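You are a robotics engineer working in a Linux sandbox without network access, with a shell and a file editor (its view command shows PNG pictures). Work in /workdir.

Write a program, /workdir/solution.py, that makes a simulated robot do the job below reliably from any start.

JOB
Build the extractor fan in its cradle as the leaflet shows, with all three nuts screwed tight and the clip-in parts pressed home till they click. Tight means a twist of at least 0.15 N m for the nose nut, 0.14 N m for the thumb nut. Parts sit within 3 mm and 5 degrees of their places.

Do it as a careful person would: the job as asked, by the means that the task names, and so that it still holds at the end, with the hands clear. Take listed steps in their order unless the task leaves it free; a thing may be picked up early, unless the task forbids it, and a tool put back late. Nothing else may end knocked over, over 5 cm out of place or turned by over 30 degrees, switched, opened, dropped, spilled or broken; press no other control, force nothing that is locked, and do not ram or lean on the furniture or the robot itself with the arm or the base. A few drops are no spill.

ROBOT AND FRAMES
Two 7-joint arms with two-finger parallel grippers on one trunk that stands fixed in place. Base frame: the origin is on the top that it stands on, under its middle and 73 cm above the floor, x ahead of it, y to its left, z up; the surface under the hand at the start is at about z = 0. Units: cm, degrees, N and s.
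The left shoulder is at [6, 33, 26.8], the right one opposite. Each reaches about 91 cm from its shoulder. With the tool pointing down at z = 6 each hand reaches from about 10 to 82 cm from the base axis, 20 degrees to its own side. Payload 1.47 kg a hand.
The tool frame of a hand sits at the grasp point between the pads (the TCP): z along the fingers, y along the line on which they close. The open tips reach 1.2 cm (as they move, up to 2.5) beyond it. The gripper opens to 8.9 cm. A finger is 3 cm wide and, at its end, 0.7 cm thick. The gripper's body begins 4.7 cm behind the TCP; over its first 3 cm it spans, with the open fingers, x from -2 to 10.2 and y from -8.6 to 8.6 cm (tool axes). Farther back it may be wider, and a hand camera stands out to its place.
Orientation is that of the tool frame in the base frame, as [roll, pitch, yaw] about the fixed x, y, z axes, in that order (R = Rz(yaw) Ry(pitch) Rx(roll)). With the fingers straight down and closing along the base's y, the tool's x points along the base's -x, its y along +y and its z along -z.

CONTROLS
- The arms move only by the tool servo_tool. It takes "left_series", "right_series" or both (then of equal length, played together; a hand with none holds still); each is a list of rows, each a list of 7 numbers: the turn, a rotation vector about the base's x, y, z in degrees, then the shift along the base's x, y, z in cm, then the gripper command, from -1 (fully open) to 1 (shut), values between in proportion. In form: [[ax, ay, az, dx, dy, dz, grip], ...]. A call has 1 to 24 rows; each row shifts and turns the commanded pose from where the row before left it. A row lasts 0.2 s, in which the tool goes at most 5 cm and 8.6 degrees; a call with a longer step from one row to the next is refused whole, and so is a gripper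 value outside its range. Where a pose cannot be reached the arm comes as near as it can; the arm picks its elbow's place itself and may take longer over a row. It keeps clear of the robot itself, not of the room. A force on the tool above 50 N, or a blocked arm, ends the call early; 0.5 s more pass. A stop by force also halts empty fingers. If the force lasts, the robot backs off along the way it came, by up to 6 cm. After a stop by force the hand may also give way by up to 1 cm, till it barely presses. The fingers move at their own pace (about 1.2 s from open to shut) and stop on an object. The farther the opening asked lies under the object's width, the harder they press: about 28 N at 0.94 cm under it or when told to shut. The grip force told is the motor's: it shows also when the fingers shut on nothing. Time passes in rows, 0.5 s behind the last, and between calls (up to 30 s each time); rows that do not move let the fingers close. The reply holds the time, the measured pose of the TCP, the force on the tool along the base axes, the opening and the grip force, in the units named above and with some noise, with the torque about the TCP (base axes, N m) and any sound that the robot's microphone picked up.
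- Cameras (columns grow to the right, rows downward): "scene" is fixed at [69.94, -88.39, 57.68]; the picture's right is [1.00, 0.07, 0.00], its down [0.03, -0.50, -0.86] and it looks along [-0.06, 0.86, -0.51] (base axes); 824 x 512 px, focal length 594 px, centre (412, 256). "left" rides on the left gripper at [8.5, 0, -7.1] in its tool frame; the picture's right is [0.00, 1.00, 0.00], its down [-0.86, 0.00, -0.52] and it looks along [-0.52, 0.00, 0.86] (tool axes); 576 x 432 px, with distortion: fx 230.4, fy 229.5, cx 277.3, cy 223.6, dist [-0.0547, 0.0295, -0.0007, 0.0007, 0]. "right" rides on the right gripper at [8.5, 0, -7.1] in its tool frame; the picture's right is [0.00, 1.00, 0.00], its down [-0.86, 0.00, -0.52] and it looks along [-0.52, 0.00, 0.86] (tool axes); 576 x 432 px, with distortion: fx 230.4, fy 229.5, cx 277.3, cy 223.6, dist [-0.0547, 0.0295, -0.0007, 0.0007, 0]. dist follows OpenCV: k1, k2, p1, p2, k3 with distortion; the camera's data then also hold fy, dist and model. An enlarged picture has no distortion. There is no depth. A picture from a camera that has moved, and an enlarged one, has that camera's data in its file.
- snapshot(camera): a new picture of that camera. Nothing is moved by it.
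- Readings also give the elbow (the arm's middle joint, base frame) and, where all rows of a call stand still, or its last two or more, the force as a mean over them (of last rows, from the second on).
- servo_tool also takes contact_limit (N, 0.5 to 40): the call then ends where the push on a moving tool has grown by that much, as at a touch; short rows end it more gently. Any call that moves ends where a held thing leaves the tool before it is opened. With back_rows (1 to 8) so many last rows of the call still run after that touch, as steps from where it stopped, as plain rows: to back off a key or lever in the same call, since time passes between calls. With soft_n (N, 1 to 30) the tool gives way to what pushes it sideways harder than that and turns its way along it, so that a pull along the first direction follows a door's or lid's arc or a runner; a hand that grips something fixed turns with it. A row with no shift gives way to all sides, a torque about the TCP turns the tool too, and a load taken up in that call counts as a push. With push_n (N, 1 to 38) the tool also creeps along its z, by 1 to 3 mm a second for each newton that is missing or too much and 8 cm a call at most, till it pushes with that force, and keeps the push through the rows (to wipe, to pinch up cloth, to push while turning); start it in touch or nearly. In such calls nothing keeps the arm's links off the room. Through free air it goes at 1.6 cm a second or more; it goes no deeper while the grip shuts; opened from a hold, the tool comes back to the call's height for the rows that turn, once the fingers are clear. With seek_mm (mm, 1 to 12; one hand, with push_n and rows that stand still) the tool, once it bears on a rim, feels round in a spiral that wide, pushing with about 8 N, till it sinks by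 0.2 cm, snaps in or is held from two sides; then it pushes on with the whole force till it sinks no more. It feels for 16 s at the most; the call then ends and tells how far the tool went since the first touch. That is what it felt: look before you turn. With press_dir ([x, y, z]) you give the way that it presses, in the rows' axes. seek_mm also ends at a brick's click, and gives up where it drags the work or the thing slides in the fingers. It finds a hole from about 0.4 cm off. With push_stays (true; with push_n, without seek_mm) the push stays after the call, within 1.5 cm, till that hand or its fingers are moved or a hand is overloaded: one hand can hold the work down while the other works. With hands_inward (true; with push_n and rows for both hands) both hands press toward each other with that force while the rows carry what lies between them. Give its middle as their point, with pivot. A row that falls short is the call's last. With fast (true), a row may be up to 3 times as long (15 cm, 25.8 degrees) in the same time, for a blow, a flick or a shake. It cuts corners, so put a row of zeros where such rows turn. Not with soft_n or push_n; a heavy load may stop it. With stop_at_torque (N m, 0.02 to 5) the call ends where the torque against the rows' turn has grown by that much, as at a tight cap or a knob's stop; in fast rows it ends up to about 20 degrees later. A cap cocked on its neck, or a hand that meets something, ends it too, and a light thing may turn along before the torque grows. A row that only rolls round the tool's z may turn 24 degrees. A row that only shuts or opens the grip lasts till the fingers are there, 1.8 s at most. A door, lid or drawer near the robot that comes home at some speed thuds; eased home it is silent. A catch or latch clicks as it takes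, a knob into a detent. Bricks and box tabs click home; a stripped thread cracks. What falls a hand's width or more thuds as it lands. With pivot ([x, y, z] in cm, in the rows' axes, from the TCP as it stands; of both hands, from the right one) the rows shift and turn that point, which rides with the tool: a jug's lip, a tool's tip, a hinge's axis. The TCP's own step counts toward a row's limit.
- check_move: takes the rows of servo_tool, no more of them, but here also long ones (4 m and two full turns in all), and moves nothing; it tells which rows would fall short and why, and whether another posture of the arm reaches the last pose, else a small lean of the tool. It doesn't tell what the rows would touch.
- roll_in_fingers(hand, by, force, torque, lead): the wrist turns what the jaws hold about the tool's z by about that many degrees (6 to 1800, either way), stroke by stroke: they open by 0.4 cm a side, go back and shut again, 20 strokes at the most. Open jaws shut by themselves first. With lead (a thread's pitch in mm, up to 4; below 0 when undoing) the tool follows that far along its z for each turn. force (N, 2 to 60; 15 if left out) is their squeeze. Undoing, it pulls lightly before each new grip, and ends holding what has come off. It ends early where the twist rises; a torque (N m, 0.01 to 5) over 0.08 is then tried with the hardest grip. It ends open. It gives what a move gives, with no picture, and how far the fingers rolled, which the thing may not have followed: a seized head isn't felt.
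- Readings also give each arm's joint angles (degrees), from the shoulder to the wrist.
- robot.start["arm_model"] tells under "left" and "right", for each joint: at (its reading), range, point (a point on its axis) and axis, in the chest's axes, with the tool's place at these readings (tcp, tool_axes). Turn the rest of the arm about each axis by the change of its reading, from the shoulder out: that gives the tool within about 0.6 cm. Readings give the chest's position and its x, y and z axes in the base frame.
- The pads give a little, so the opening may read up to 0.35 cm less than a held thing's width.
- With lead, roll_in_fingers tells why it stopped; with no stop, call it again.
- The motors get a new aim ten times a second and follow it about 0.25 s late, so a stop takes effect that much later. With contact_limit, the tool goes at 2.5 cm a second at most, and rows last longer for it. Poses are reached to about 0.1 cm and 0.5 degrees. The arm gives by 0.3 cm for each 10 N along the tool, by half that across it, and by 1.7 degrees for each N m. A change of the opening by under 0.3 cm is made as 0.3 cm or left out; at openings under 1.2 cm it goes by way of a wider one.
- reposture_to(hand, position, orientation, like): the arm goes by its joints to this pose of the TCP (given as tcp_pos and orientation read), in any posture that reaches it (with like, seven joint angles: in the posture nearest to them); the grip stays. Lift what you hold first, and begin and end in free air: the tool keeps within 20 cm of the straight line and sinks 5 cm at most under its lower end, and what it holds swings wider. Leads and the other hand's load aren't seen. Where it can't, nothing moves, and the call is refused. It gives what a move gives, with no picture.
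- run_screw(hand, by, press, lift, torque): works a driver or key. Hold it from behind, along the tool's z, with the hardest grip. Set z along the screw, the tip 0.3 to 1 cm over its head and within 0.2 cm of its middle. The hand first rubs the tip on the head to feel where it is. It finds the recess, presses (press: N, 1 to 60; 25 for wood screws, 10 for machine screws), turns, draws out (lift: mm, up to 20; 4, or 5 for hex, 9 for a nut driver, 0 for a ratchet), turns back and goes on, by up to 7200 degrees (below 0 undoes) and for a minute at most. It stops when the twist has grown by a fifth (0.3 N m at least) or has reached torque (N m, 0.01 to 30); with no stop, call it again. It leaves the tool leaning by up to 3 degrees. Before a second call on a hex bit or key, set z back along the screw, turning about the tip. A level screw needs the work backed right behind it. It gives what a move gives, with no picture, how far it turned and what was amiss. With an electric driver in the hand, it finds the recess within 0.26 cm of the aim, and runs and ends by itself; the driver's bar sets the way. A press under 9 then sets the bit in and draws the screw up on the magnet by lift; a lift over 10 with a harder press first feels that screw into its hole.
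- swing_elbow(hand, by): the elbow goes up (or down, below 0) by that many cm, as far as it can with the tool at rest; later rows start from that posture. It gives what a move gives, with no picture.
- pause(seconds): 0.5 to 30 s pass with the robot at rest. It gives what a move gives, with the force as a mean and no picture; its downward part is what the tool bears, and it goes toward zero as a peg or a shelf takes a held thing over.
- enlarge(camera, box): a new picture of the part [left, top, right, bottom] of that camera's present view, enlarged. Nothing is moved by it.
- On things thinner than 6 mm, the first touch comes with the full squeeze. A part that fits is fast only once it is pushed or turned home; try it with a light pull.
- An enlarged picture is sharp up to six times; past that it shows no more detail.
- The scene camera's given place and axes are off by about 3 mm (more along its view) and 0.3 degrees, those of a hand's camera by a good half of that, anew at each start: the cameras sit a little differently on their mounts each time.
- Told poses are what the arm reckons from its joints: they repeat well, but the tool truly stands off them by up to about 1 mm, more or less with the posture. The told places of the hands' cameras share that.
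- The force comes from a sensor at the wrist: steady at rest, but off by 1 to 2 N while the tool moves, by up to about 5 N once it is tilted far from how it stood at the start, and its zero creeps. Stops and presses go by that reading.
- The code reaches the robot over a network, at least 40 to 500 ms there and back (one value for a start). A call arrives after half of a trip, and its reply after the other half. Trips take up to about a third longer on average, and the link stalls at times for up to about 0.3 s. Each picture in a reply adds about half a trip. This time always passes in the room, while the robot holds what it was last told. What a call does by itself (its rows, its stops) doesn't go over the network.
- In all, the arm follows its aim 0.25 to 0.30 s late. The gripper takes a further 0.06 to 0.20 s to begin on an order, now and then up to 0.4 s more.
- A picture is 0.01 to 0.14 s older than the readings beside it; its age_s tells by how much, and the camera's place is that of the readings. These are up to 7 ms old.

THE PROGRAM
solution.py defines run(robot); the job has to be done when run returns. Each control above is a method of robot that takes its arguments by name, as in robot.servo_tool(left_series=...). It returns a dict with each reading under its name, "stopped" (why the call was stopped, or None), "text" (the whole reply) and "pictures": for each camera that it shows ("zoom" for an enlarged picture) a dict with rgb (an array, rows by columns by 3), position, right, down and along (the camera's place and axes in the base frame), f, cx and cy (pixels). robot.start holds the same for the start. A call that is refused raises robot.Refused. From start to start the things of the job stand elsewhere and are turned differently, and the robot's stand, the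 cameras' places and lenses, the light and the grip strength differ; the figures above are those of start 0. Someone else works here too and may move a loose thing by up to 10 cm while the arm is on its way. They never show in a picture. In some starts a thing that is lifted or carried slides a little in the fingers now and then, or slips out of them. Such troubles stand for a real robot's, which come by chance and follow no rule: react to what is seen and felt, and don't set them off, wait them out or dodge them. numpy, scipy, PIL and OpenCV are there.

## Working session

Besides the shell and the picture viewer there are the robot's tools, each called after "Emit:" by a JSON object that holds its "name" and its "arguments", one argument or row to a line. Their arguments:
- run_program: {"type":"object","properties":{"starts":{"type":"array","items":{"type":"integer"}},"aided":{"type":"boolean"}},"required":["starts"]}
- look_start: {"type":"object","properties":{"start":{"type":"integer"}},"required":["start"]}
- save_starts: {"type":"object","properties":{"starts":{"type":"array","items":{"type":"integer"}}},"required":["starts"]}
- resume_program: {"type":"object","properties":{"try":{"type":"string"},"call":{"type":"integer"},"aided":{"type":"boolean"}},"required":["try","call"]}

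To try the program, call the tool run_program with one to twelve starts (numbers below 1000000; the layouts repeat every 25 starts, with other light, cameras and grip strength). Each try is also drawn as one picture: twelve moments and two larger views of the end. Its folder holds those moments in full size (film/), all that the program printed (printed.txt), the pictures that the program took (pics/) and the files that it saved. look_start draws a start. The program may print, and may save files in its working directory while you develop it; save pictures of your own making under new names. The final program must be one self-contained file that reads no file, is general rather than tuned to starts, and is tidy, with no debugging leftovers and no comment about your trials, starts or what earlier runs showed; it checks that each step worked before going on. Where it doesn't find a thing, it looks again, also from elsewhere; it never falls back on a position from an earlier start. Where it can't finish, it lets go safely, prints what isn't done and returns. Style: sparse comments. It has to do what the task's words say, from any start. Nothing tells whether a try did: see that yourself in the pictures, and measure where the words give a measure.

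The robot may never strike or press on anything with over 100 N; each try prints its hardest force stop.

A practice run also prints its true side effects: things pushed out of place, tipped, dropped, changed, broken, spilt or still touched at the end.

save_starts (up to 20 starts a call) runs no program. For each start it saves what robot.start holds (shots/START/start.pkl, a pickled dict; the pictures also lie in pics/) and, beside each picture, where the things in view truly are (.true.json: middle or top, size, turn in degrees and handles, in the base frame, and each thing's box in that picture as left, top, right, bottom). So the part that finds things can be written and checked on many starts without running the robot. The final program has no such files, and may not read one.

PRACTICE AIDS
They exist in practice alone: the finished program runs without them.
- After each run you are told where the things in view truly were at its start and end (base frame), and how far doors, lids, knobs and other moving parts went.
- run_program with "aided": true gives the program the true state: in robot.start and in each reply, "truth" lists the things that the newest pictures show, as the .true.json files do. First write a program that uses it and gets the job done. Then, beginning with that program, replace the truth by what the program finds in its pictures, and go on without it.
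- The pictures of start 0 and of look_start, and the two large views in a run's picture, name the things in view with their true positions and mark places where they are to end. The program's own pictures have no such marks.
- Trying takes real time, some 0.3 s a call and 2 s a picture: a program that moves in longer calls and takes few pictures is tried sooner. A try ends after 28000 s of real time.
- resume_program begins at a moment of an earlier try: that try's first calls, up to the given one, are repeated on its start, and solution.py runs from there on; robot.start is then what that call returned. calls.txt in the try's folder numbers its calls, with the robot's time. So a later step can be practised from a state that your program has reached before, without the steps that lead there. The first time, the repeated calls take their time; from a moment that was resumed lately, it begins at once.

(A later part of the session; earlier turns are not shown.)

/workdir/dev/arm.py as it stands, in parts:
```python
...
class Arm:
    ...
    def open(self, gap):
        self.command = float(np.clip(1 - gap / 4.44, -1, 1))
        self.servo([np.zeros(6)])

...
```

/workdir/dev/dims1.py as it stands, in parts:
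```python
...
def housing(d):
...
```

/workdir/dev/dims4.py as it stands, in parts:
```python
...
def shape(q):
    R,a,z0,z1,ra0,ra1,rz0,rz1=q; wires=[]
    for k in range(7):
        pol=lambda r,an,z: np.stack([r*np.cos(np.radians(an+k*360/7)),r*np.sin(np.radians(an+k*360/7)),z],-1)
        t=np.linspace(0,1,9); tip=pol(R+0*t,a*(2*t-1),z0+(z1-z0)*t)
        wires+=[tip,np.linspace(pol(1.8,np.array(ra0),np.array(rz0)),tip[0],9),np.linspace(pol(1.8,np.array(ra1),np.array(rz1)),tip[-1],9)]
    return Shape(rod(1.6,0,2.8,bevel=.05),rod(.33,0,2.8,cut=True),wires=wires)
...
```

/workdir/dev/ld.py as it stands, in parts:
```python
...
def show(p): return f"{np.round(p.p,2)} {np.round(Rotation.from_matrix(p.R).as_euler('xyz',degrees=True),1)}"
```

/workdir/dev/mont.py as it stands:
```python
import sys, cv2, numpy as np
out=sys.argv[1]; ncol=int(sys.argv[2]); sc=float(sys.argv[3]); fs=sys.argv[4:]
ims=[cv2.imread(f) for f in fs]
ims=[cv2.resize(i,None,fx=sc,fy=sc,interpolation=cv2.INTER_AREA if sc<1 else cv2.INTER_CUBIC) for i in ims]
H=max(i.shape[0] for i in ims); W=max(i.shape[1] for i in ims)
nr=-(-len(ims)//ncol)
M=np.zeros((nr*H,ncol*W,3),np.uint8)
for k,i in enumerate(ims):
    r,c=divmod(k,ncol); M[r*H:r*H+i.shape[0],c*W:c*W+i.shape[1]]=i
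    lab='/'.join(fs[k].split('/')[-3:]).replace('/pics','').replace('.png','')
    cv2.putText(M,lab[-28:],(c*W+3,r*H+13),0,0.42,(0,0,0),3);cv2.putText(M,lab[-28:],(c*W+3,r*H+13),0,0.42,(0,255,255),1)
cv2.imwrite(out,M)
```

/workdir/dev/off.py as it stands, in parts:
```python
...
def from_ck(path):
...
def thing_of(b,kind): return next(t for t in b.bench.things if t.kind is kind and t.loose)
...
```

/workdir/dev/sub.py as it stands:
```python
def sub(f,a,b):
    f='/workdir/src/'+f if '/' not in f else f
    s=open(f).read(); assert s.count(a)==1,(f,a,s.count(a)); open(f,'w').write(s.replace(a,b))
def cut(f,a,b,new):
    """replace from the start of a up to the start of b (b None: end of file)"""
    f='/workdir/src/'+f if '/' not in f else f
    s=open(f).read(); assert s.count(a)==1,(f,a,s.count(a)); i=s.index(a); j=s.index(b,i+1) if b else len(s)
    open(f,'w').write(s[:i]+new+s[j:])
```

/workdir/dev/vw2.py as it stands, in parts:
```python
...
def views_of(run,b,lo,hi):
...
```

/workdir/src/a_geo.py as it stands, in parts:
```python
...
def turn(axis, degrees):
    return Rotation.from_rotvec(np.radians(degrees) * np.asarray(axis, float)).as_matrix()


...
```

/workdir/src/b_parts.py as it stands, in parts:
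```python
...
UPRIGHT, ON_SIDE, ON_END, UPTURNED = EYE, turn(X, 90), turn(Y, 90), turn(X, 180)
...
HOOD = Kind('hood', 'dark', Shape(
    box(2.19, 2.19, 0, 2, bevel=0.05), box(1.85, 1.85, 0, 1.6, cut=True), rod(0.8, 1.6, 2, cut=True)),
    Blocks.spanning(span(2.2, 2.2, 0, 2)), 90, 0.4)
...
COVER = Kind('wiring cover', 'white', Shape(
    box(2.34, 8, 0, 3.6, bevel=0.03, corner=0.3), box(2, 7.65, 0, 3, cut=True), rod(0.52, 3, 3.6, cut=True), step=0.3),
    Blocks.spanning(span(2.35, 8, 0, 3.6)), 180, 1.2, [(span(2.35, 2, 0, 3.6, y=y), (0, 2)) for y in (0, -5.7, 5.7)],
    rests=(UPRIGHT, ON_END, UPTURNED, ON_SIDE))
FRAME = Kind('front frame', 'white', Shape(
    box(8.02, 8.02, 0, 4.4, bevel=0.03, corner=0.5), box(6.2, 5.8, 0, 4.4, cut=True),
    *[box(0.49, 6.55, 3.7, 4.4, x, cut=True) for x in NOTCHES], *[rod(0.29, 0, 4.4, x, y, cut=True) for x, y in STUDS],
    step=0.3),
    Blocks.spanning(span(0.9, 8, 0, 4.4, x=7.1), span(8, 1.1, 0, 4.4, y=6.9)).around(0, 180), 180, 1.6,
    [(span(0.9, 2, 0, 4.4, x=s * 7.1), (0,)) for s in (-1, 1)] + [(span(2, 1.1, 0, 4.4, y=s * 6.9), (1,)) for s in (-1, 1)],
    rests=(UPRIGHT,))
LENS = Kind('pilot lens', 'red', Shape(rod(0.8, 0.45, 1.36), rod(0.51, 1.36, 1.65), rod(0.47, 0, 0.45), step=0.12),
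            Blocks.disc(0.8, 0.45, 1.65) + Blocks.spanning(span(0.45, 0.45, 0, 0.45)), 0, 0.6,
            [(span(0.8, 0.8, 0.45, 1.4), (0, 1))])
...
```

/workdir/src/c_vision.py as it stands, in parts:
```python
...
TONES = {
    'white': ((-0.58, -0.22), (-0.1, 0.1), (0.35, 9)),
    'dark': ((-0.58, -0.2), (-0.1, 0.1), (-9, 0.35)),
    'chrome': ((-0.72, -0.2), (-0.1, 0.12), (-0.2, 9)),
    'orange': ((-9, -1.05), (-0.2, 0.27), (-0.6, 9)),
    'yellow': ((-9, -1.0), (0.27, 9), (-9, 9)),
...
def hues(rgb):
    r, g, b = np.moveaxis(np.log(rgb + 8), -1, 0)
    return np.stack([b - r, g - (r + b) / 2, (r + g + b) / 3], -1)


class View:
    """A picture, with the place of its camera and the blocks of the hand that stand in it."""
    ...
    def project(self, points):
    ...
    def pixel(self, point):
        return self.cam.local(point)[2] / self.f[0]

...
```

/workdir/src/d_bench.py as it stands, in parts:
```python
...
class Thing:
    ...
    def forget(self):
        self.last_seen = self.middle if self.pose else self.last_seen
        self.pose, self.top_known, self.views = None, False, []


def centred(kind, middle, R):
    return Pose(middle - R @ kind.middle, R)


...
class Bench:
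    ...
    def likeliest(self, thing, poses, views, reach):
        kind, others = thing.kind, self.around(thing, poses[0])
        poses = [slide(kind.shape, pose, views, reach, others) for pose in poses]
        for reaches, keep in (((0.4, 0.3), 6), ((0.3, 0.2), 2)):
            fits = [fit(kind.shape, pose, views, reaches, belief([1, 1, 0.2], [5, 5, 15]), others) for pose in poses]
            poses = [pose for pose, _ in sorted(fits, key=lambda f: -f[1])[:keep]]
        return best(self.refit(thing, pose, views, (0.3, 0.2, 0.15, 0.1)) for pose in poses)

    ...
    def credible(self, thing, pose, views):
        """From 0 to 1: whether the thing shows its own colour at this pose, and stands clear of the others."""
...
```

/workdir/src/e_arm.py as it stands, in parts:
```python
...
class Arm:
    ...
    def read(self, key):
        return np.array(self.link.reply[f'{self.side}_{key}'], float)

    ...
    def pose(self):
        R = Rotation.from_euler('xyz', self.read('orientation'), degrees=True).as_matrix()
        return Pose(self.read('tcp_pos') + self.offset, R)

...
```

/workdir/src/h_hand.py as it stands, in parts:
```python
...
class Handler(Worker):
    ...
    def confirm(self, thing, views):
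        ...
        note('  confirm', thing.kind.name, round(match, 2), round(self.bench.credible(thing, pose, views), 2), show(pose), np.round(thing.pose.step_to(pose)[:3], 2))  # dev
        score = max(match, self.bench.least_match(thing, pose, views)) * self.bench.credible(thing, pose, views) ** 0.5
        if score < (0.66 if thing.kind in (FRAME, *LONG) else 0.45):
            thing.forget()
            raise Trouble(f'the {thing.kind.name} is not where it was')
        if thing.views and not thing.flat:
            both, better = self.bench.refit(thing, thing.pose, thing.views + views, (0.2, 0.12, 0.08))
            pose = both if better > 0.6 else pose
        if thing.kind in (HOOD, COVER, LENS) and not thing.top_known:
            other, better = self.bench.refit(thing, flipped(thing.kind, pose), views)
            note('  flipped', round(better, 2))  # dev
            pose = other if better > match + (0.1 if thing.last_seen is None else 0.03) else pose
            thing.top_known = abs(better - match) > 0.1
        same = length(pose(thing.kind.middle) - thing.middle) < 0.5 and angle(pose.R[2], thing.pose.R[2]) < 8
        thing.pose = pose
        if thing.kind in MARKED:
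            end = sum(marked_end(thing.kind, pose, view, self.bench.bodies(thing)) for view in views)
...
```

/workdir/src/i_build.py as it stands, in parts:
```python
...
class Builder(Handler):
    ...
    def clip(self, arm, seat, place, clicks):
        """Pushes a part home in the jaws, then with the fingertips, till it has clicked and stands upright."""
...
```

```bash
cd /workdir; cat build.sh; cat src/z_dev.txt; ls dev | tr '\n' ' '
```

```text
#!/bin/bash
# build.sh [extra dev files]: dev build; build.sh final: clean build
cd /workdir
if [ "$1" = final ]; then cat src/[a-y]_*.py | grep -v '  # dev$' > solution.py; else cat src/[a-y]_*.py src/z_dev.txt "$@" > solution.py; fi
python3 -m py_compile solution.py && wc -l solution.py


# ---- dev hooks
import pickle, time, sys, os, json
np.set_printoptions(precision=2, suppress=True, linewidth=170)
CFG = json.load(open('/workdir/dev/cfg.json')) if os.path.exists('/workdir/dev/cfg.json') else {}
def show(p): return f"{np.round(p.p,2)} {np.round(Rotation.from_matrix(p.R).as_euler('xyz',degrees=True),1)}"
LOG = open('log.txt', 'w'); CALLS = [0]; KEPT = [0]
def note(*a, level=1):
    if level <= 1: print(*a, file=LOG, flush=True)
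def note_call(name, arguments, reply, heard):
    CALLS[0] += 1
    s = reply.get('stopped')
    if s and name != 'enlarge' and 'as much as was asked' not in s and 'amount asked' not in s: note('    stopped:', name, s[:130])
    if heard: note('   ', heard)
def held_step(a, b, tool):
    g = a.local(tool([0, 0, 1.8]))
    return f"{np.round((b(g)-a(g))@tool.R,2)} {np.round(np.degrees(turn_between(a.R,b.R))@tool.R,1)}"
def keep(view, what, kind, pose, others=Blocks()):
    im = view.image.astype(np.uint8)[:, :, ::-1].copy()
    P, N, d, _, w = view.edges(kind.shape, pose, 0.08, others)
    for p, ww in zip(view.project(P), w):
        cv2.circle(im, (int(round(p[0]*16)), int(round(p[1]*16))), 20, (0, 255, 0) if ww > 0.4 else (0, 0, 255), -1, cv2.LINE_AA, 4)
    KEPT[0] += 1; cv2.imwrite(f'k{KEPT[0]:03d}_{what}_{kind.name.split()[-1]}.jpg', im, [1, 80])
    LOG.write(f'  [k{KEPT[0]}]\n') if CFG.get('marks') else 0
def pack(v): return dict(rgb=v.image.astype(np.uint8), position=v.cam.p, right=v.cam.R[:,0], down=v.cam.R[:,1], along=v.cam.R[:,2], f=v.f[0], fy=v.f[1], cx=v.centre[0]+.5, cy=v.centre[1]+.5, hand=(v.hand.mid, v.hand.half, v.hand.axes))
def checkpoint(b):
    P = lambda p: p and (p.p, p.R)
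    B = lambda k: (k.mid, k.half, k.axes)
    start = b.link.robot.start
    state = dict(n=SEATS.index(b.todo[0]), calls=CALLS[0], housing=P(b.bench.housing.pose), clutter=B(b.bench.clutter),
                 things=[(P(t.pose), t.loose, t.top_known) for t in b.bench.things],
                 arms=[(a.offset, P(a.skew), a.command) for a in b.arms],
                 start=FIRST[0] or {k: v for k, v in start.items()})
    pickle.dump(state, open(f"ck{state['n']:02d}.pkl", 'wb'))
    note(f"== step {state['n']} {b.todo[0].kind.name} call {CALLS[0]} t={b.link.reply['time_s']:.0f}")
    if state['n'] >= CFG.get('stop', 99): raise Trouble('dev stop')
FIRST = [None]
_Builder = Builder
def Builder(robot):
    return _Builder(robot) if robot.start['time_s'] < 1 else robot
def resumed(b):
    if isinstance(b, _Builder):
        if 'only' in CFG: b.todo = [SEATS[i] for i in CFG['only']]
        return b
    robot = b; state = pickle.load(open(CFG['resume'], 'rb'))
    class Proxy:
        start = state['start']
        def __getattr__(self, k): return getattr(robot, k)
    b = _Builder(Proxy()); FIRST[0] = state['start']; CALLS[0] = state['calls']
    b.link.reply = {**state['start'], **robot.start}
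    b.link.call('pause', seconds=0.5)
    b.bench.housing.pose = Pose(*state['housing']); b.bench.mat.pose = b.bench.housing.pose * MAT_UNDER_HOUSING
    b.bench.clutter = Blocks(*state['clutter'])
    for t, (p, loose, top) in zip(b.bench.things, state['things']): t.pose, t.loose, t.top_known = p and Pose(*p), loose, top
    for a, (o, s, c) in zip(b.arms, state['arms']): a.offset, a.skew, a.command = o, Pose(*s), c
    for a in b.arms: a.mind(b.bench.clutter)
    b.planner = Planner(b.bench, b.arms); b.todo = [SEATS[i] for i in CFG.get('only', range(len(SEATS))) if i >= state['n']]
    return b
def true_state(reply, thing):
    T = [t for t in reply.get('truth') or [] if length(np.array(t['centre']) - thing.middle) < 2.5 and thing.kind.name.split()[-1] in t['name']]
    return ' '.join(f"TRUE {t['centre']} yaw {t['yaw']} tilt {t['tilt']}" for t in sorted(T, key=lambda t: length(np.array(t['centre']) - thing.middle))[:1])
arm.py base0.py cal.pkl cfg.json dims1.pkl dims1.py dims2.py dims3.py dims4.py e1.py e10.py e11.py e12.py e13.py e14.py e15.py e2.py e3.py e4.py e5.py e6.py e7.py e8.py e9.py fitdim.py geo.py kin.py ld.py lg.py mont.py off.py ph.py poses0.pkl poses1.pkl poses10.pkl poses11.pkl poses2.pkl poses3.pkl poses4.pkl poses5.pkl poses6.pkl poses7.pkl poses8.pkl poses9.pkl st.py sub.py sv_024_start27.pkl sv_031_start13.pkl sv_031_start14.pkl sv_031_start15.pkl sv_031_start16.pkl sv_031_start17.pkl sv_031_start18.pkl sv_031_start19.pkl sv_031_start20.pkl sv_031_start21.pkl sv_031_start22.pkl sv_031_start23.pkl sv_031_start24.pkl sv_032_start15.pkl sv_032_start16.pkl sv_032_start17.pkl sv_032_start18.pkl sv_032_start20.pkl sv_032_start21.pkl sv_032_start23.pkl sv_032_start24.pkl sv_043_start38.pkl sv_043_start39.pkl sv_043_start44.pkl sv_043_start47.pkl sv_043_start50.pkl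 sv_043_start51.pkl sv_043_start52.pkl sv_043_start53.pkl sv_043_start54.pkl sv_043_start55.pkl sv_043_start56.pkl sv_043_start57.pkl t1.py t10.py t11.py t12.py t13.py t14.py t2.py t20.py t21.py t22.py t23.py t3.py t4.py t5.py t6.py t7.py t8.py t9.py tools.py v0.py v1.py v2.py v3.py vw.py vw2.py x1.txt x2.txt x3.txt 
```

```bash
cd /workdir; cat > /tmp/p.py <<'E'
exec(open('/workdir/dev/sub.py').read())
sub('b_parts.py','''for s in (-1, 1)],
    rests=(UPRIGHT,))''','''for s in (-1, 1)],
    rests=(UPRIGHT, ON_SIDE, ON_END))''')
sub('h_hand.py','if thing.kind in (HOOD, COVER, LENS) and not thing.top_known:','if thing.kind in (HOOD, COVER, FRAME, LENS) and not thing.top_known:')
E
python3 /tmp/p.py; ./build.sh; echo '{"resume":"/workdir/runs/044_start68/ck08.pkl","stop":10}' > dev/cfg.json; sed -n 556,561p runs/044_start68/calls.txt
```

```text
1982 solution.py
556 896.4 s servo_tool
557 897.8 s reposture_to
558 898.7 s servo_tool
559 900.2 s servo_tool
560 901.9 s servo_tool
561 903.9 s reposture_to
```

Emit:
{"name": "resume_program", "arguments": {
  "try": "044_start68",
  "call": 560,
  "aided": true
}}

```text
start 68: the program ran to its end; ended at 3081 s after 695 calls; force stops 0; side effects: none; picture: runs/045_start68/film.png
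truly, at the start (base frame, cm): fan motor middle [74.7, 5.7, 1.8], turned 121.0 degrees; impeller middle [43.8, 11.5, 2.6], turned 90.0 degrees; front frame middle [49.2, -26.1, 3.4], turned 5.0 degrees; motor hood middle [54.8, 16.0, 2.2], turned 90.0 degrees; nose nut middle [70.7, -10.2, 1.0], turned -155.0 degrees; terminal block middle [54.9, -43.0, 2.0], turned 89.0 degrees; capacitor middle [46.7, -44.5, 2.1], turned 35.0 degrees; timer module middle [60.6, -38.5, 1.8], turned -27.0 degrees; wiring cover middle [66.6, -26.7, 3.0], turned -129.0 degrees; pilot lens middle [45.1, -40.1, 2.0], turned 162.0 degrees; thumb nut middle [63.3, 12.0, 2.1], turned 90.0 degrees; thumb nut middle [63.3, 17.2, 2.1], turned 90.0 degrees; grille slat middle [62.3, 27.5, 2.0], turned 90.0 degrees; grille slat middle [57.9, 31.2, 1.7], turned -96.0 degrees; grille slat middle [53.3, 27.5, 2.0], turned 90.0 degrees; grille slat middle [48.8, 27.5, 2.0], turned 90.0 degrees
truly, at the end (base frame, cm): fan motor middle [55.3, -7.5, 5.6], turned -179.0 degrees; impeller middle [55.3, -7.5, 6.9], turned 17.0 degrees; front frame middle [55.1, -9.7, 12.2], turned 88.0 degrees; motor hood middle [55.3, -7.5, 4.3], turned -91.0 degrees; nose nut middle [55.3, -7.5, 9.2], turned 154.0 degrees; terminal block middle [44.7, -12.1, 8.4], turned -90.0 degrees; capacitor middle [44.7, -7.5, 8.6], turned 110.0 degrees; timer module middle [44.7, -3.1, 8.5], turned -90.0 degrees; wiring cover middle [44.7, -7.5, 8.9], turned 90.0 degrees; pilot lens middle [45.1, -40.1, 2.0], turned 162.0 degrees; thumb nut middle [63.3, 12.0, 2.1], turned 90.0 degrees; thumb nut middle [63.3, 17.2, 2.1], turned 90.0 degrees; grille slat middle [62.3, 27.5, 2.0], turned 90.0 degrees; grille slat middle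 [57.9, 31.2, 1.7], turned -96.0 degrees; grille slat middle [53.3, 27.5, 2.0], turned 90.0 degrees; grille slat middle [48.8, 27.5, 2.0], turned 90.0 degrees
solution.py:1411: UserWarning: Gimbal lock detected. Setting third angle to zero since it is not possible to uniquely determine all angles.
  pose, score = bench.search(thing, views, on_fan)
solution.py:1414: UserWarning: Gimbal lock detected. Setting third angle to zero since it is not possible to uniquely determine all angles.
  pose, score = bench.search(thing, close, on_fan)
solution.py:1880: UserWarning: Gimbal lock detected. Setting third angle to zero since it is not possible to uniquely determine all angles.
  self.mount(self.todo[0])
solution.py:1433: UserWarning: Gimbal lock detected. Setting third angle to zero since it is not possible to uniquely determine all angles.
  self.locate(self.scan(mat(np.clip(mat.local(thing.last_seen), [-13, -36, 0], [13, 36, 0])), 60))
Stopped: the front frame is not to be seen. Not fitted: front frame, thumb nut, thumb nut, pilot lens, slat, slat, slat, slat, slat
```

```bash
cd /workdir; cut -c1-190 runs/045_start68/log.txt | head -90
```

```text
== step 8 front frame call 547 t=907
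t=907 front frame right slack 0.6 lean 0 -> None
  confirm front frame 0.11 0.26 [ 49.14 -26.14   1.25] [ 2.2 -0.7 96.2] [-0.05 -0.    0.01]
TROUBLE the front frame is not where it was
found front frame  0.03 [ 56.2  -24.41   1.01] [ -2.6   3.3 -93.2]
found front frame on fan 0.34 [45.87  0.9  19.37] [ 99.9 -15.6  84.4]
found front frame  0.2 [65.83 -5.56 10.89] [-124.3   77.8 -123.7]
found front frame on fan 0.32 [58.9  -6.41 14.97] [92.1 87.5 92.8]
found front frame  0.0 [ 56.76 -15.58  11.04] [126.4   6.9 168.8]
TROUBLE the front frame is not to be seen
found front frame  0.03 [ 56.39 -24.65   1.21] [ -0.    0.  -93.1]
found front frame on fan 0.3 [ 40.26 -12.95  19.53] [98.5  1.5 90.4]
found front frame  0.2 [65.85 -5.62 10.79] [-129.    79.  -128.4]
found front frame on fan 0.31 [ 40.2  -12.86  19.55] [98.3  1.1 90.3]
found front frame  0.63 [73.57 17.12  7.41] [-8.3 63.6 -9.3]
  confirm front frame 0.13 1.0 [73.61 17.46  7.6 ] [-4.7 63.5 -5.2] [0.04 0.34 0.19]
TROUBLE the front frame is not where it was
found front frame  0 None
found front frame on fan 0.33 [ 56.63 -11.69   7.23] [10.5  0.8  0.2]
found front frame  0.0 [58.81 -9.61  4.36] [  0.1  24.1 179. ]
found front frame on fan 0.39 [ 55.9  -10.96   6.99] [  0.3  -7.3 178.1]
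found front frame  0.58 [ 60.25 -63.59   8.02] [-1.4 90.  -4. ]
t=1660 front frame right slack 0.6 lean 25 -> [ 58.47 -31.32   9.22] [32.6 90.   0. ]
  confirm front frame 0.19 0.68 [ 59.78 -63.68   8.02] [-150.5   90.  -153.5] [-0.47 -0.09 -0.01]
TROUBLE the front frame is not where it was
found front frame  0.0 [ 77.5 -66.6   8. ] [-90.  90.   0.]
found front frame on fan 0.32 [ 56.63 -11.69   7.21] [10.6  0.7  0.1]
found front frame  0.2 [65.85 -3.29 11.08] [118.4  75.6 117.6]
found front frame on fan 0.31 [ 40.21 -13.13  19.42] [98.4  0.3 90.2]
found front frame  0.0 [ 56.72 -15.61  10.98] [126.3   7.1 169. ]
TROUBLE the front frame is not to be seen
found front frame  0.0 [ 77.75 -66.6    8.  ] [-90.  90.   0.]
found front frame on fan 0.31 [ 56.54 -11.02   7.13] [ -1.   -1.  179.8]
found front frame  0.2 [65.86 -5.5  10.84] [-125.    77.9 -124.3]
found front frame on fan 0.31 [ 39.31 -13.83  19.48] [89.5 -8.8 95.3]
found front frame  0.0 [ 56.71 -15.61  10.95] [126.    6.5 168.7]
TROUBLE the front frame is not to be seen
found front frame  0.0 [ 75.56 -53.34   8.  ] [-5. 90.  0.]
found front frame on fan 0.32 [ 56.66 -11.68   7.18] [ -10.3   -0.6 -180. ]
found front frame  0.28 [56.81 -7.84  9.11] [80.2 -0.6 89. ]
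found front frame on fan 0.31 [ 40.19 -13.14  19.39] [98.4  1.3 90.4]
refused [16.3  14.3  42.12] [142.5  -9.6  27.3] 7 0 reposture_to was refused: it found no way there; nothing moved
refused [16.3  14.3  42.12] [142.5  -9.6  27.3] 2 0 reposture_to was refused: it found no way there; nothing moved
refused [16.3  14.3  42.12] [142.5  -9.6  27.3] 1 0 reposture_to was refused: it found no way there; nothing moved
TROUBLE reposture_to was refused: it found no way there; nothing moved
found front frame  0.0 [ 77.75 -66.6    8.  ] [-90.  90.   0.]
found front frame on fan 0.32 [ 58.57 -10.54  14.71] [ 8.2 78.8  6.7]
found front frame  0.21 [65.85 -3.61 10.86] [118.3  75.5 117.5]
found front frame on fan 0.31 [ 59.29 -10.68  19.73] [98.5 79.6 99. ]
refused [16.54 14.02 42.26] [142.5  -9.6  27.3] 7 0 reposture_to was refused: it found no way there; nothing moved
refused [16.54 14.02 42.26] [142.5  -9.6  27.3] 2 0 reposture_to was refused: it found no way there; nothing moved
refused [16.54 14.02 42.26] [142.5  -9.6  27.3] 1 0 reposture_to was refused: it found no way there; nothing moved
TROUBLE reposture_to was refused: it found no way there; nothing moved
found front frame  0.0 [ 77.5 -66.6   8. ] [-90.  90.   0.]
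found front frame on fan 0.37 [45.93  1.45 19.29] [ 99.8 -14.8  84.3]
found front frame  0.0 [ 54.71 -14.7   12.63] [100.  -35.2 174.3]
found front frame on fan 0.3 [58.9  -3.86 15.06] [94.2 87.9 95. ]
found front frame  0.68 [81.47 15.19  9.08] [-154.5   61.8  -63.2]
  confirm front frame 0.11 1.0 [81.49 15.25  9.12] [-156.    61.9  -63.2] [0.01 0.06 0.04]
TROUBLE the front frame is not where it was
found front frame  0 None
found front frame on fan 0.35 [45.92  1.37 19.3 ] [ 99.8 -15.2  84.1]
found front frame  0.0 [ 54.71 -14.75  12.72] [100.  -35.3 174.6]
found front frame on fan 0.31 [ 59.34 -10.58  19.68] [98.5 80.1 99. ]
found front frame  0.0 [ 56.73 -15.41  11.17] [126.6   6.7 168.7]
```

View /workdir/runs/045_start68/film.png

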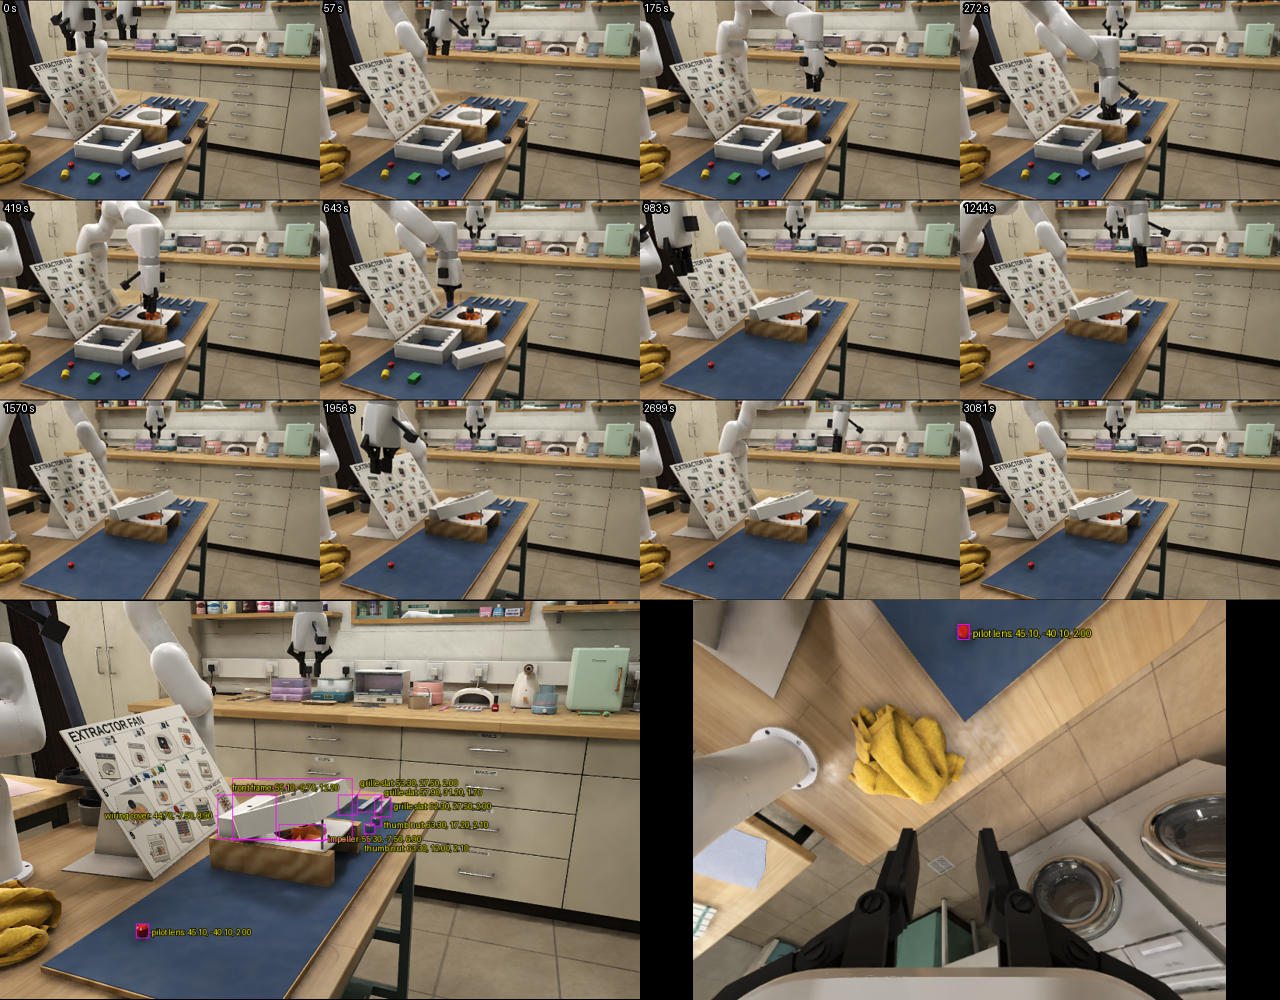

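```bash
cd /workdir; cat src/a_geo.py | sed -n 1,218p; ls runs/045_start68/pics | sort -n | grep png | head -30 | tr '\n' ' '; grep -n enlarge runs/045_start68/calls.txt | awk -F: '$1>560' | head -30 | tr '\n' ' '
```

```text
"""Builds the extractor fan with two arms, from pictures of the hand cameras and by touch. Units: cm, degrees, N."""
from functools import lru_cache
from itertools import chain, islice, product

import cv2
import numpy as np
from scipy.linalg import block_diag
from scipy.spatial.transform import Rotation

X, Y, Z = EYE = np.eye(3)
DOWN = np.diag([-1.0, 1.0, -1.0])
CORNERS = np.array(list(product((-1, 1), repeat=3)), float)


# ---------------------------------------------------------------- geometry

def turn(axis, degrees):
    return Rotation.from_rotvec(np.radians(degrees) * np.asarray(axis, float)).as_matrix()


def turn_between(a, b):
    """Rotation vector, in radians, that takes orientation a to b."""
    return Rotation.from_matrix(b @ a.T).as_rotvec()


def length(v):
    return np.linalg.norm(v, axis=-1)


def unit(v):
    return v / np.maximum(length(v), 1e-9)[..., None]


def angle(a, b):
    return float(np.degrees(np.arccos(np.clip(unit(a) @ unit(b), -1, 1))))


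def wrap(a, period=360.0):
    return (a + period / 2) % period - period / 2


class Pose:
    def __init__(self, p=(0, 0, 0), R=EYE):
        self.p, self.R = np.array(p, float), np.array(R, float)

    def __call__(self, points):
        return np.asarray(points, float) @ self.R.T + self.p

    def __mul__(self, other):
        return Pose(self(other.p), self.R @ other.R)

    def local(self, points):
        return (np.asarray(points, float) - self.p) @ self.R

    def inv(self):
        return Pose(-self.p @ self.R, self.R.T)

    def shifted(self, by):
        return Pose(self.p + by, self.R)

    def nudged(self, step):
        return Pose(self.p + step[:3], Rotation.from_rotvec(step[3:]).as_matrix() @ self.R)

    def step_to(self, other):
        return np.r_[other.p - self.p, turn_between(self.R, other.R)]

    @property
    def yaw(self):
        return float(np.degrees(np.arctan2(self.R[1, 0] - self.R[0, 1], self.R[0, 0] + self.R[1, 1])))

    @property
    def tilt(self):
        return angle(self.R[:, 2], Z)


class Blocks:
    """Oriented boxes that stand in for a body when clearance or line of sight is checked."""

    def __init__(self, mid=(), half=(), axes=None):
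        self.mid, self.half = np.reshape(mid, (-1, 3)), np.reshape(half, (-1, 3))
        self.axes = np.tile(EYE, (len(self.mid), 1, 1)) if axes is None else np.reshape(axes, (-1, 3, 3))

    @staticmethod
    def spanning(*spans):
        """Each span is (x0, x1, y0, y1, z0, z1)."""
        ends = np.reshape(spans, (-1, 3, 2)).astype(float)
        return Blocks(ends.mean(2), np.ptp(ends, axis=2) / 2)

    @staticmethod
    def disc(r, z0, z1):
        return Blocks.spanning((-r, r, -0.41 * r, 0.41 * r, z0, z1)).around(0, 45, 90, 135)

    def around(self, *yaws):
        return sum((self.at(Pose(R=turn(Z, yaw))) for yaw in yaws), Blocks())

    def __add__(self, other):
        return Blocks(np.r_[self.mid, other.mid], np.r_[self.half, other.half], np.r_[self.axes, other.axes])

    def __getitem__(self, index):
        return Blocks(self.mid[index], self.half[index], self.axes[index])

    def at(self, pose):
        return Blocks(pose(self.mid), self.half, self.axes @ pose.R.T)

    def grown(self, by):
        return Blocks(self.mid, self.half + by, self.axes)

    @property
    def corners(self):
        return (self.mid[:, None] + (CORNERS * self.half[:, None]) @ self.axes).reshape(-1, 3)

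    def distance(self, points):
        """From each point to each box."""
        local = np.einsum('bij,...bj->...bi', self.axes, points[..., None, :] - self.mid)
        return length(np.maximum(np.abs(local) - self.half, 0))

    def clearance(self, other, most=2.0):
        """The least gap between the two sets, by separating axes."""
        i, j = np.nonzero(other.distance(self.mid) - length(self.half)[:, None] < most)
        if not len(i):
            return most
        a, b = self[i], other[j]
        crossed = np.cross(a.axes[:, :, None], b.axes[:, None]).reshape(-1, 9, 3) + 1e-7
        ways = unit(np.concatenate([a.axes, b.axes, crossed], 1))
        spread = sum(np.abs(ways @ s.axes.transpose(0, 2, 1)) @ s.half[..., None] for s in (a, b))
        return min(most, (np.abs(ways @ (a.mid - b.mid)[..., None]) - spread).max(1).min())

    def hide(self, eye, points):
        hidden = np.zeros(points.shape[:-1], bool)
        for mid, half, axes in zip(self.mid, self.half, self.axes):
            start, way = axes @ (eye - mid), (points - eye) @ axes.T + 1e-9
            a, b = (-half - start) / way, (half - start) / way
            hidden |= np.maximum(np.minimum(a, b).max(-1), 0) < np.minimum(np.maximum(a, b).min(-1), 1)
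        return hidden


def box(hx, hy, z0, z1, x=0.0, y=0.0, cut=False, bevel=0.0, corner=0.0, edges=True):
    return dict(round=False, half=np.array([hx, hy, (z1 - z0) / 2]), mid=np.array([x, y, (z0 + z1) / 2]),
                cut=cut, bevel=bevel, corner=max(corner, bevel), edges=edges)


def rod(r, z0, z1, x=0.0, y=0.0, **more):
    return dict(box(r, r, z0, z1, x, y, **more), round=True)


class Shape:
    """Boxes and upright cylinders, added or cut in turn, with sample points along the resulting edges."""
    RAY = 0.06 * np.arange(1, 19) ** 1.7

    def __init__(self, *solids, wires=(), step=0.15):
        self.solids = solids
        edges = [self._edges(s, step) for s in solids if s['edges']]
        edges += [((w[1:] + w[:-1]) / 2, unit(w[1:] - w[:-1]), 0 * w[1:], 0 * w[1:, 0], np.zeros(len(w) - 1, bool))
                  for w in wires]
        self.point, self.along, self.out, self.radius, self.smooth = (np.concatenate(a) for a in zip(*edges))

    def inside(self, points):
        result = np.zeros(points.shape[:-1], bool)
        for s in self.solids:
            d = np.abs(points - s['mid'])
            hit = d[..., 2] < s['half'][2]
            if s['round']:
                hit &= d[..., 0] ** 2 + d[..., 1] ** 2 < s['half'][0] ** 2
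            else:
                hit &= (d[..., 0] < s['half'][0]) & (d[..., 1] < s['half'][1])
            result = result & ~hit if s['cut'] else result | hit
        return result

    def _edges(self, s, step):
        half, rows, sides = s['half'], [], []

        def spread(h, spare):
            h = max(h - spare, 0.01)
            n = max(2, int(round(2 * h / step)))
            return (np.arange(n) + 0.5) * 2 * h / n - h
        if s['round']:
            n = max(12, int(2 * np.pi * half[0] / step))
            for a in np.arange(n) * 2 * np.pi / n:
                e = np.array([np.cos(a), np.sin(a), 0])
                rows += [(e * half[0] + k * half[2] * Z, np.cross(Z, e), e, Z) for k in (-1, 1)]
            if not s['cut'] and half[2] > step:
                sides = [z for z in spread(half[2], s['bevel']) if not self.inside(s['mid'] + [half[0] + 0.03, 0, z])]
        else:
            for i, j, k in product(range(3), (-1, 1), (-1, 1)):
                t, a, b = np.roll(EYE, -i, 0)
                rows += [(t * u + (a * j + b * k) * half, t, a, b)
                         for u in spread(half[i], s['corner' if i < 2 else 'bevel'])]
        p, t, a, b = (np.array(v) for v in zip(*rows))
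        p = p + s['mid']
        quads = np.stack([a + b, a - b, b - a, -a - b], 1)
        filled = self.inside(p[:, None] + 0.02 * quads)
        keep = filled.sum(1) == 1
        out, t = -unit((quads * filled[..., None]).sum(1))[keep], t[keep]
        r = np.where(t[:, 2] > 0.5, s['corner'], s['bevel'])
        p = p[keep] - out * r[:, None] * 2 ** 0.5
        if sides:
            c = np.repeat(s['mid'] + np.outer(sides, Z), 2, 0)
            p, t, r = np.r_[p, c], np.r_[t, np.tile(Z, (len(c), 1))], np.r_[r, np.full(len(c), half[0])]
            out = np.r_[out, np.tile([X, -X], (len(sides), 1))]
        return p, t, out, r, np.arange(len(p)) >= keep.sum()

    def underside(self, pose):
        """The lowest point across each edge."""
        return pose(self.point) - np.outer(self.radius * length(self.along @ pose.R[:2].T), Z)

    def seen_from(self, eye):
        """The edge points in view, their normals across the line of sight, and the edges' directions."""
        normal = unit(np.cross(self.along, self.point - eye))
        lean = (normal * self.out).sum(1)
        normal *= np.where(lean < 0, -1, 1)[:, None]
        outline = self.smooth | (np.abs(lean) > 0.707)
        point = self.point + self.radius[:, None] * np.where(outline[:, None], normal, self.out)
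        lift = np.where(self.smooth[:, None], normal, self.out) * (0.02 + 0.42 * self.radius * ~self.smooth)[:, None]
        sight = unit(eye - point)
        hidden = self.inside((point + lift)[:, None] + sight[:, None] * self.RAY[:, None]).any(1)
        vague = (np.abs((sight * self.along).sum(1)) > 0.95) | (~outline & (self.radius > 0.16))
        shown = ~hidden & ~vague
        return point[shown], normal[shown], self.along[shown]
615_zoom.png 617_zoom.png 619_zoom.png 622_zoom.png 624_zoom.png 626_zoom.png 629_zoom.png 631_zoom.png 634_zoom.png 636_zoom.png 638_zoom.png 640_zoom.png 642_zoom.png 644_zoom.png 646_zoom.png 649_zoom.png 651_zoom.png 653_zoom.png 655_zoom.png 659_zoom.png 661_zoom.png 663_zoom.png 666_zoom.png 669_zoom.png 671_zoom.png 673_zoom.png 675_zoom.png 677_zoom.png 679_zoom.png 681_zoom.png 564:564 910.2 s enlarge 566:566 912.5 s enlarge 568:568 914.8 s enlarge 570:570 932.8 s enlarge 572:572 935.0 s enlarge 574:574 955.9 s enlarge 577:577 959.1 s enlarge 579:579 979.0 s enlarge 581:581 982.9 s enlarge 583:583 986.8 s enlarge 585:585 990.6 s enlarge 587:587 993.7 s enlarge 589:589 998.3 s enlarge 591:591 1003.0 s enlarge 593:593 1007.8 s enlarge 596:596 1013.0 s enlarge 598:598 1016.9 s enlarge 600:600 1020.7 s enlarge 602:602 1024.7 s enlarge 605:605 1047.0 s enlarge 607:607 1051.1 s enlarge 609:609 1072.2 s enlarge 612:612 1075.9 s enlarge 614:614 1103.9 s enlarge 616:616 1106.7 s enlarge 618:618 1109.6 s enlarge 620:620 1112.5 s enlarge 622:622 1115.0 s enlarge 624:624 1118.0 s enlarge 626:626 1120.8 s enlarge 
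```

```bash
cd /workdir/runs/045_start68/pics; ls *_zoom.png | sort -n | head -3; python3 /workdir/dev/mont.py /tmp/o.png 3 0.9 615_zoom.png 617_zoom.png 619_zoom.png 622_zoom.png 624_zoom.png 626_zoom.png 629_zoom.png 631_zoom.png 634_zoom.png
```

```text
615_zoom.png
617_zoom.png
619_zoom.png
```

View /tmp/o.png

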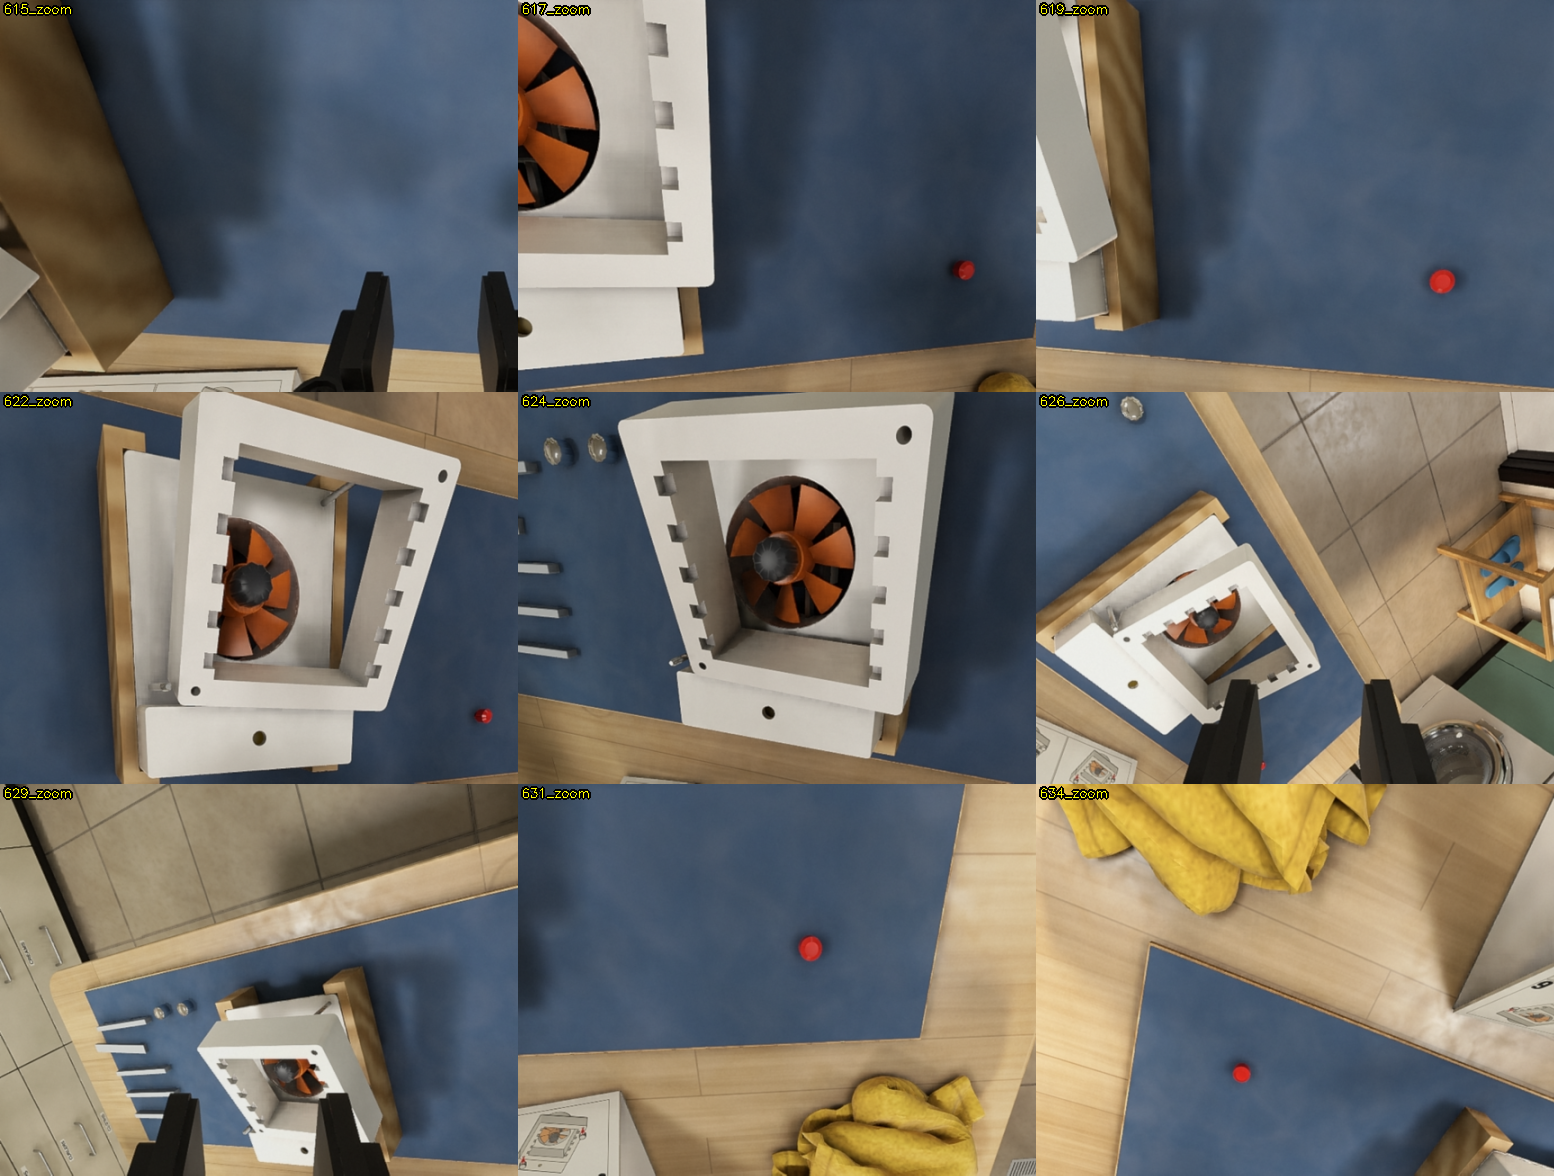

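```bash
cd /workdir; cat > dev/t24.py <<'E'
exec(open("/workdir/dev/vw2.py").read().split("\nif __name__")[0])
import time, warnings; warnings.simplefilter('ignore')
from numpy.lib.stride_tricks import sliding_window_view
def near_edge(self, points, tone):
    image = cv2.GaussianBlur(self.image, (0, 0), 1).astype(np.uint8)
    edges = cv2.Canny(image, 20, 40, L2gradient=True) > 0
    own = cv2.dilate((self.tone_of(tone, image) > 0.5).astype(np.uint8), np.ones((7, 7))) > 0
    distance = cv2.distanceTransform((~(edges & own)).astype(np.uint8), cv2.DIST_L2, 3)
    flat = points.reshape(len(points), -1, 3)
    d = cv2.remap(distance, self.project(flat).astype(np.float32), None, cv2.INTER_LINEAR, borderValue=0.6 / self.pixel(flat.mean((0, 1))))
    return np.exp(-(d * self.pixel(flat.mean((0, 1))) / 0.6) ** 2).reshape(points.shape[:-1])
def tone_of(self, names, rgb):
    hue = hues(rgb.astype(np.float32))
    ranges = [np.transpose(TONES[name]) + self.mat for name in names.split()]
    depth = [(np.minimum(hue - low, high - hue) / [0.12, 0.08, 0.2]).min(-1) for low, high in ranges]
    return np.clip(np.max(depth, 0) + 0.5, 0, 1)
View.near_edge, View.tone_of = near_edge, tone_of
def sweep(kind, views, middle, rests):
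    n, room = int(2 * kind.radius) + 2, np.array([14, 14, 8])
    grid = middle + 0.5 * np.stack(np.meshgrid(*[np.arange(-k, k + 1) for k in room + n], indexing='ij'), -1)
    windows = sliding_window_view(np.prod([view.near_edge(grid, 'white chrome') for view in views], 0).astype(np.float32), 2 * room + 1)
    found = []
    for rest in rests:
        points = (kind.shape.point - kind.middle) @ rest.T
        points = points[points[:, 2] > points[:, 2].max() - 0.1]
        points = points[::len(points) // 70 + 1]
        for yaw, a, b in product(range(0, 180, 8), range(-32, 33, 8), range(-32, 33, 8)):
            R = turn(X, a) @ turn(Y, b) @ turn(Z, yaw)
            score = windows[tuple(np.round(2 * points @ R.T).astype(int).T + n)].mean(0)
            found.append((centred(kind, middle + 0.5 * (np.unravel_index(score.argmax(), score.shape) - room), R @ rest), score.max()))
    return sorted(found, key=lambda f: -f[1])
if __name__=='__main__':
  b=from_ck('044_start68/ck08.pkl'); t=thing_of(b,FRAME); t.forget(); run='045_start68'
  for lo,hi in ((622,624),(626,629),(659,661),(663,666)):
    V=views_of(run,b,lo,hi); t0=time.time()
    F=sweep(FRAME,V,b.bench.housing.pose([-2.5,0,4]),FRAME.rests[:1]); t1=time.time()
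    print(lo,len(V),round(t1-t0,1)); [print('   ',show(p),np.round(p(FRAME.middle),1),round(s,2)) for p,s in F[:6]]
    p,m=b.bench.likeliest(t,[p for p,_ in F[:12]],V,0.6); print('  =>',show(p),p(FRAME.middle),round(m,2),round(b.bench.credible(t,p,V),2),round(time.time()-t1,1))
E
python3 dev/t24.py
```

```text
622 2 1.3
    [55.88 -9.52  9.99] [  0. -16.   0.] [55.3 -9.5 12.1] 0.7
    [56.17 -9.52 10.09] [  0. -24.   0.] [55.3 -9.5 12.1] 0.69
    [55.88 -9.52  9.99] [ -1.1  16.  175.8] [55.3 -9.5 12.1] 0.68
    [ 55.88 -10.31   9.51] [  7.2  16.4 178.2] [ 55.3 -10.   11.6] 0.67
    [56.17 -9.52 10.09] [ -1.8  23.9 175.6] [55.3 -9.5 12.1] 0.64
    [ 56.17 -10.3   10.11] [  7.   24.3 179.2] [ 55.3 -10.   12.1] 0.63
  => [55.98 -9.75 10.08] [ -2.8 -20.   -0.9] [55.23 -9.63 12.14] 0.65 1.0 1.2
626 2 1.3
    [56.17 -9.52 10.09] [  0. -24.   0.] [55.3 -9.5 12.1] 0.59
    [ 56.17 -10.3    9.61] [ -8.7 -23.8   3.5] [ 55.3 -10.   11.6] 0.56
    [ 57.44 -11.27   8.4 ] [-35.2  18.5  81.1] [ 56.3 -10.5  10.1] 0.55
    [56.67 -9.52 10.09] [ -1.8  23.9 175.6] [55.8 -9.5 12.1] 0.55
    [55.38 -9.52  9.99] [ -1.1  16.  175.8] [54.8 -9.5 12.1] 0.54
    [ 56.17 -10.3    9.61] [-24.2   7.2  88.2] [ 55.3 -10.   11.6] 0.54
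  => [55.72 -9.86 10.07] [ -3.1 -19.4  -1.1] [55.   -9.73 12.14] 0.78 1.0 1.1
659 2 1.1
    [56.17 -9.52 10.09] [  0. -24.   0.] [55.3 -9.5 12.1] 0.71
    [56.17 -9.8  10.11] [  7.   24.3 179.2] [55.3 -9.5 12.1] 0.67
    [56.17 -9.52 10.09] [ -1.8  23.9 175.6] [55.3 -9.5 12.1] 0.66
    [55.38 -9.81 10.51] [  7.2  16.4 178.2] [54.8 -9.5 12.6] 0.66
    [56.44 -9.52 10.74] [  0. -32.   0.] [55.3 -9.5 12.6] 0.66
    [55.88 -9.52  9.99] [  0. -16.   0.] [55.3 -9.5 12.1] 0.65
  => [55.86 -9.87 10.21] [ -2.9 -19.8  -1.2] [55.12 -9.74 12.28] 0.93 1.0 1.1
663 2 1.1
    [56.17 -9.52 10.09] [  0. -24.   0.] [55.3 -9.5 12.1] 0.66
    [55.38 -9.52  9.99] [  0. -16.   0.] [54.8 -9.5 12.1] 0.64
    [ 56.17 -10.3    9.61] [  7.   24.3 179.2] [ 55.3 -10.   11.6] 0.64
    [ 56.17 -10.3    9.61] [-24.2   7.2  88.2] [ 55.3 -10.   11.6] 0.63
    [ 56.17 -10.3    9.61] [ -8.7 -23.8   3.5] [ 55.3 -10.   11.6] 0.63
    [ 55.38 -10.31   9.51] [  7.2  16.4 178.2] [ 54.8 -10.   11.6] 0.63
  => [55.79 -9.74  9.96] [ -2.9 -19.5  -1.2] [55.06 -9.61 12.03] 0.89 1.0 1.0
```

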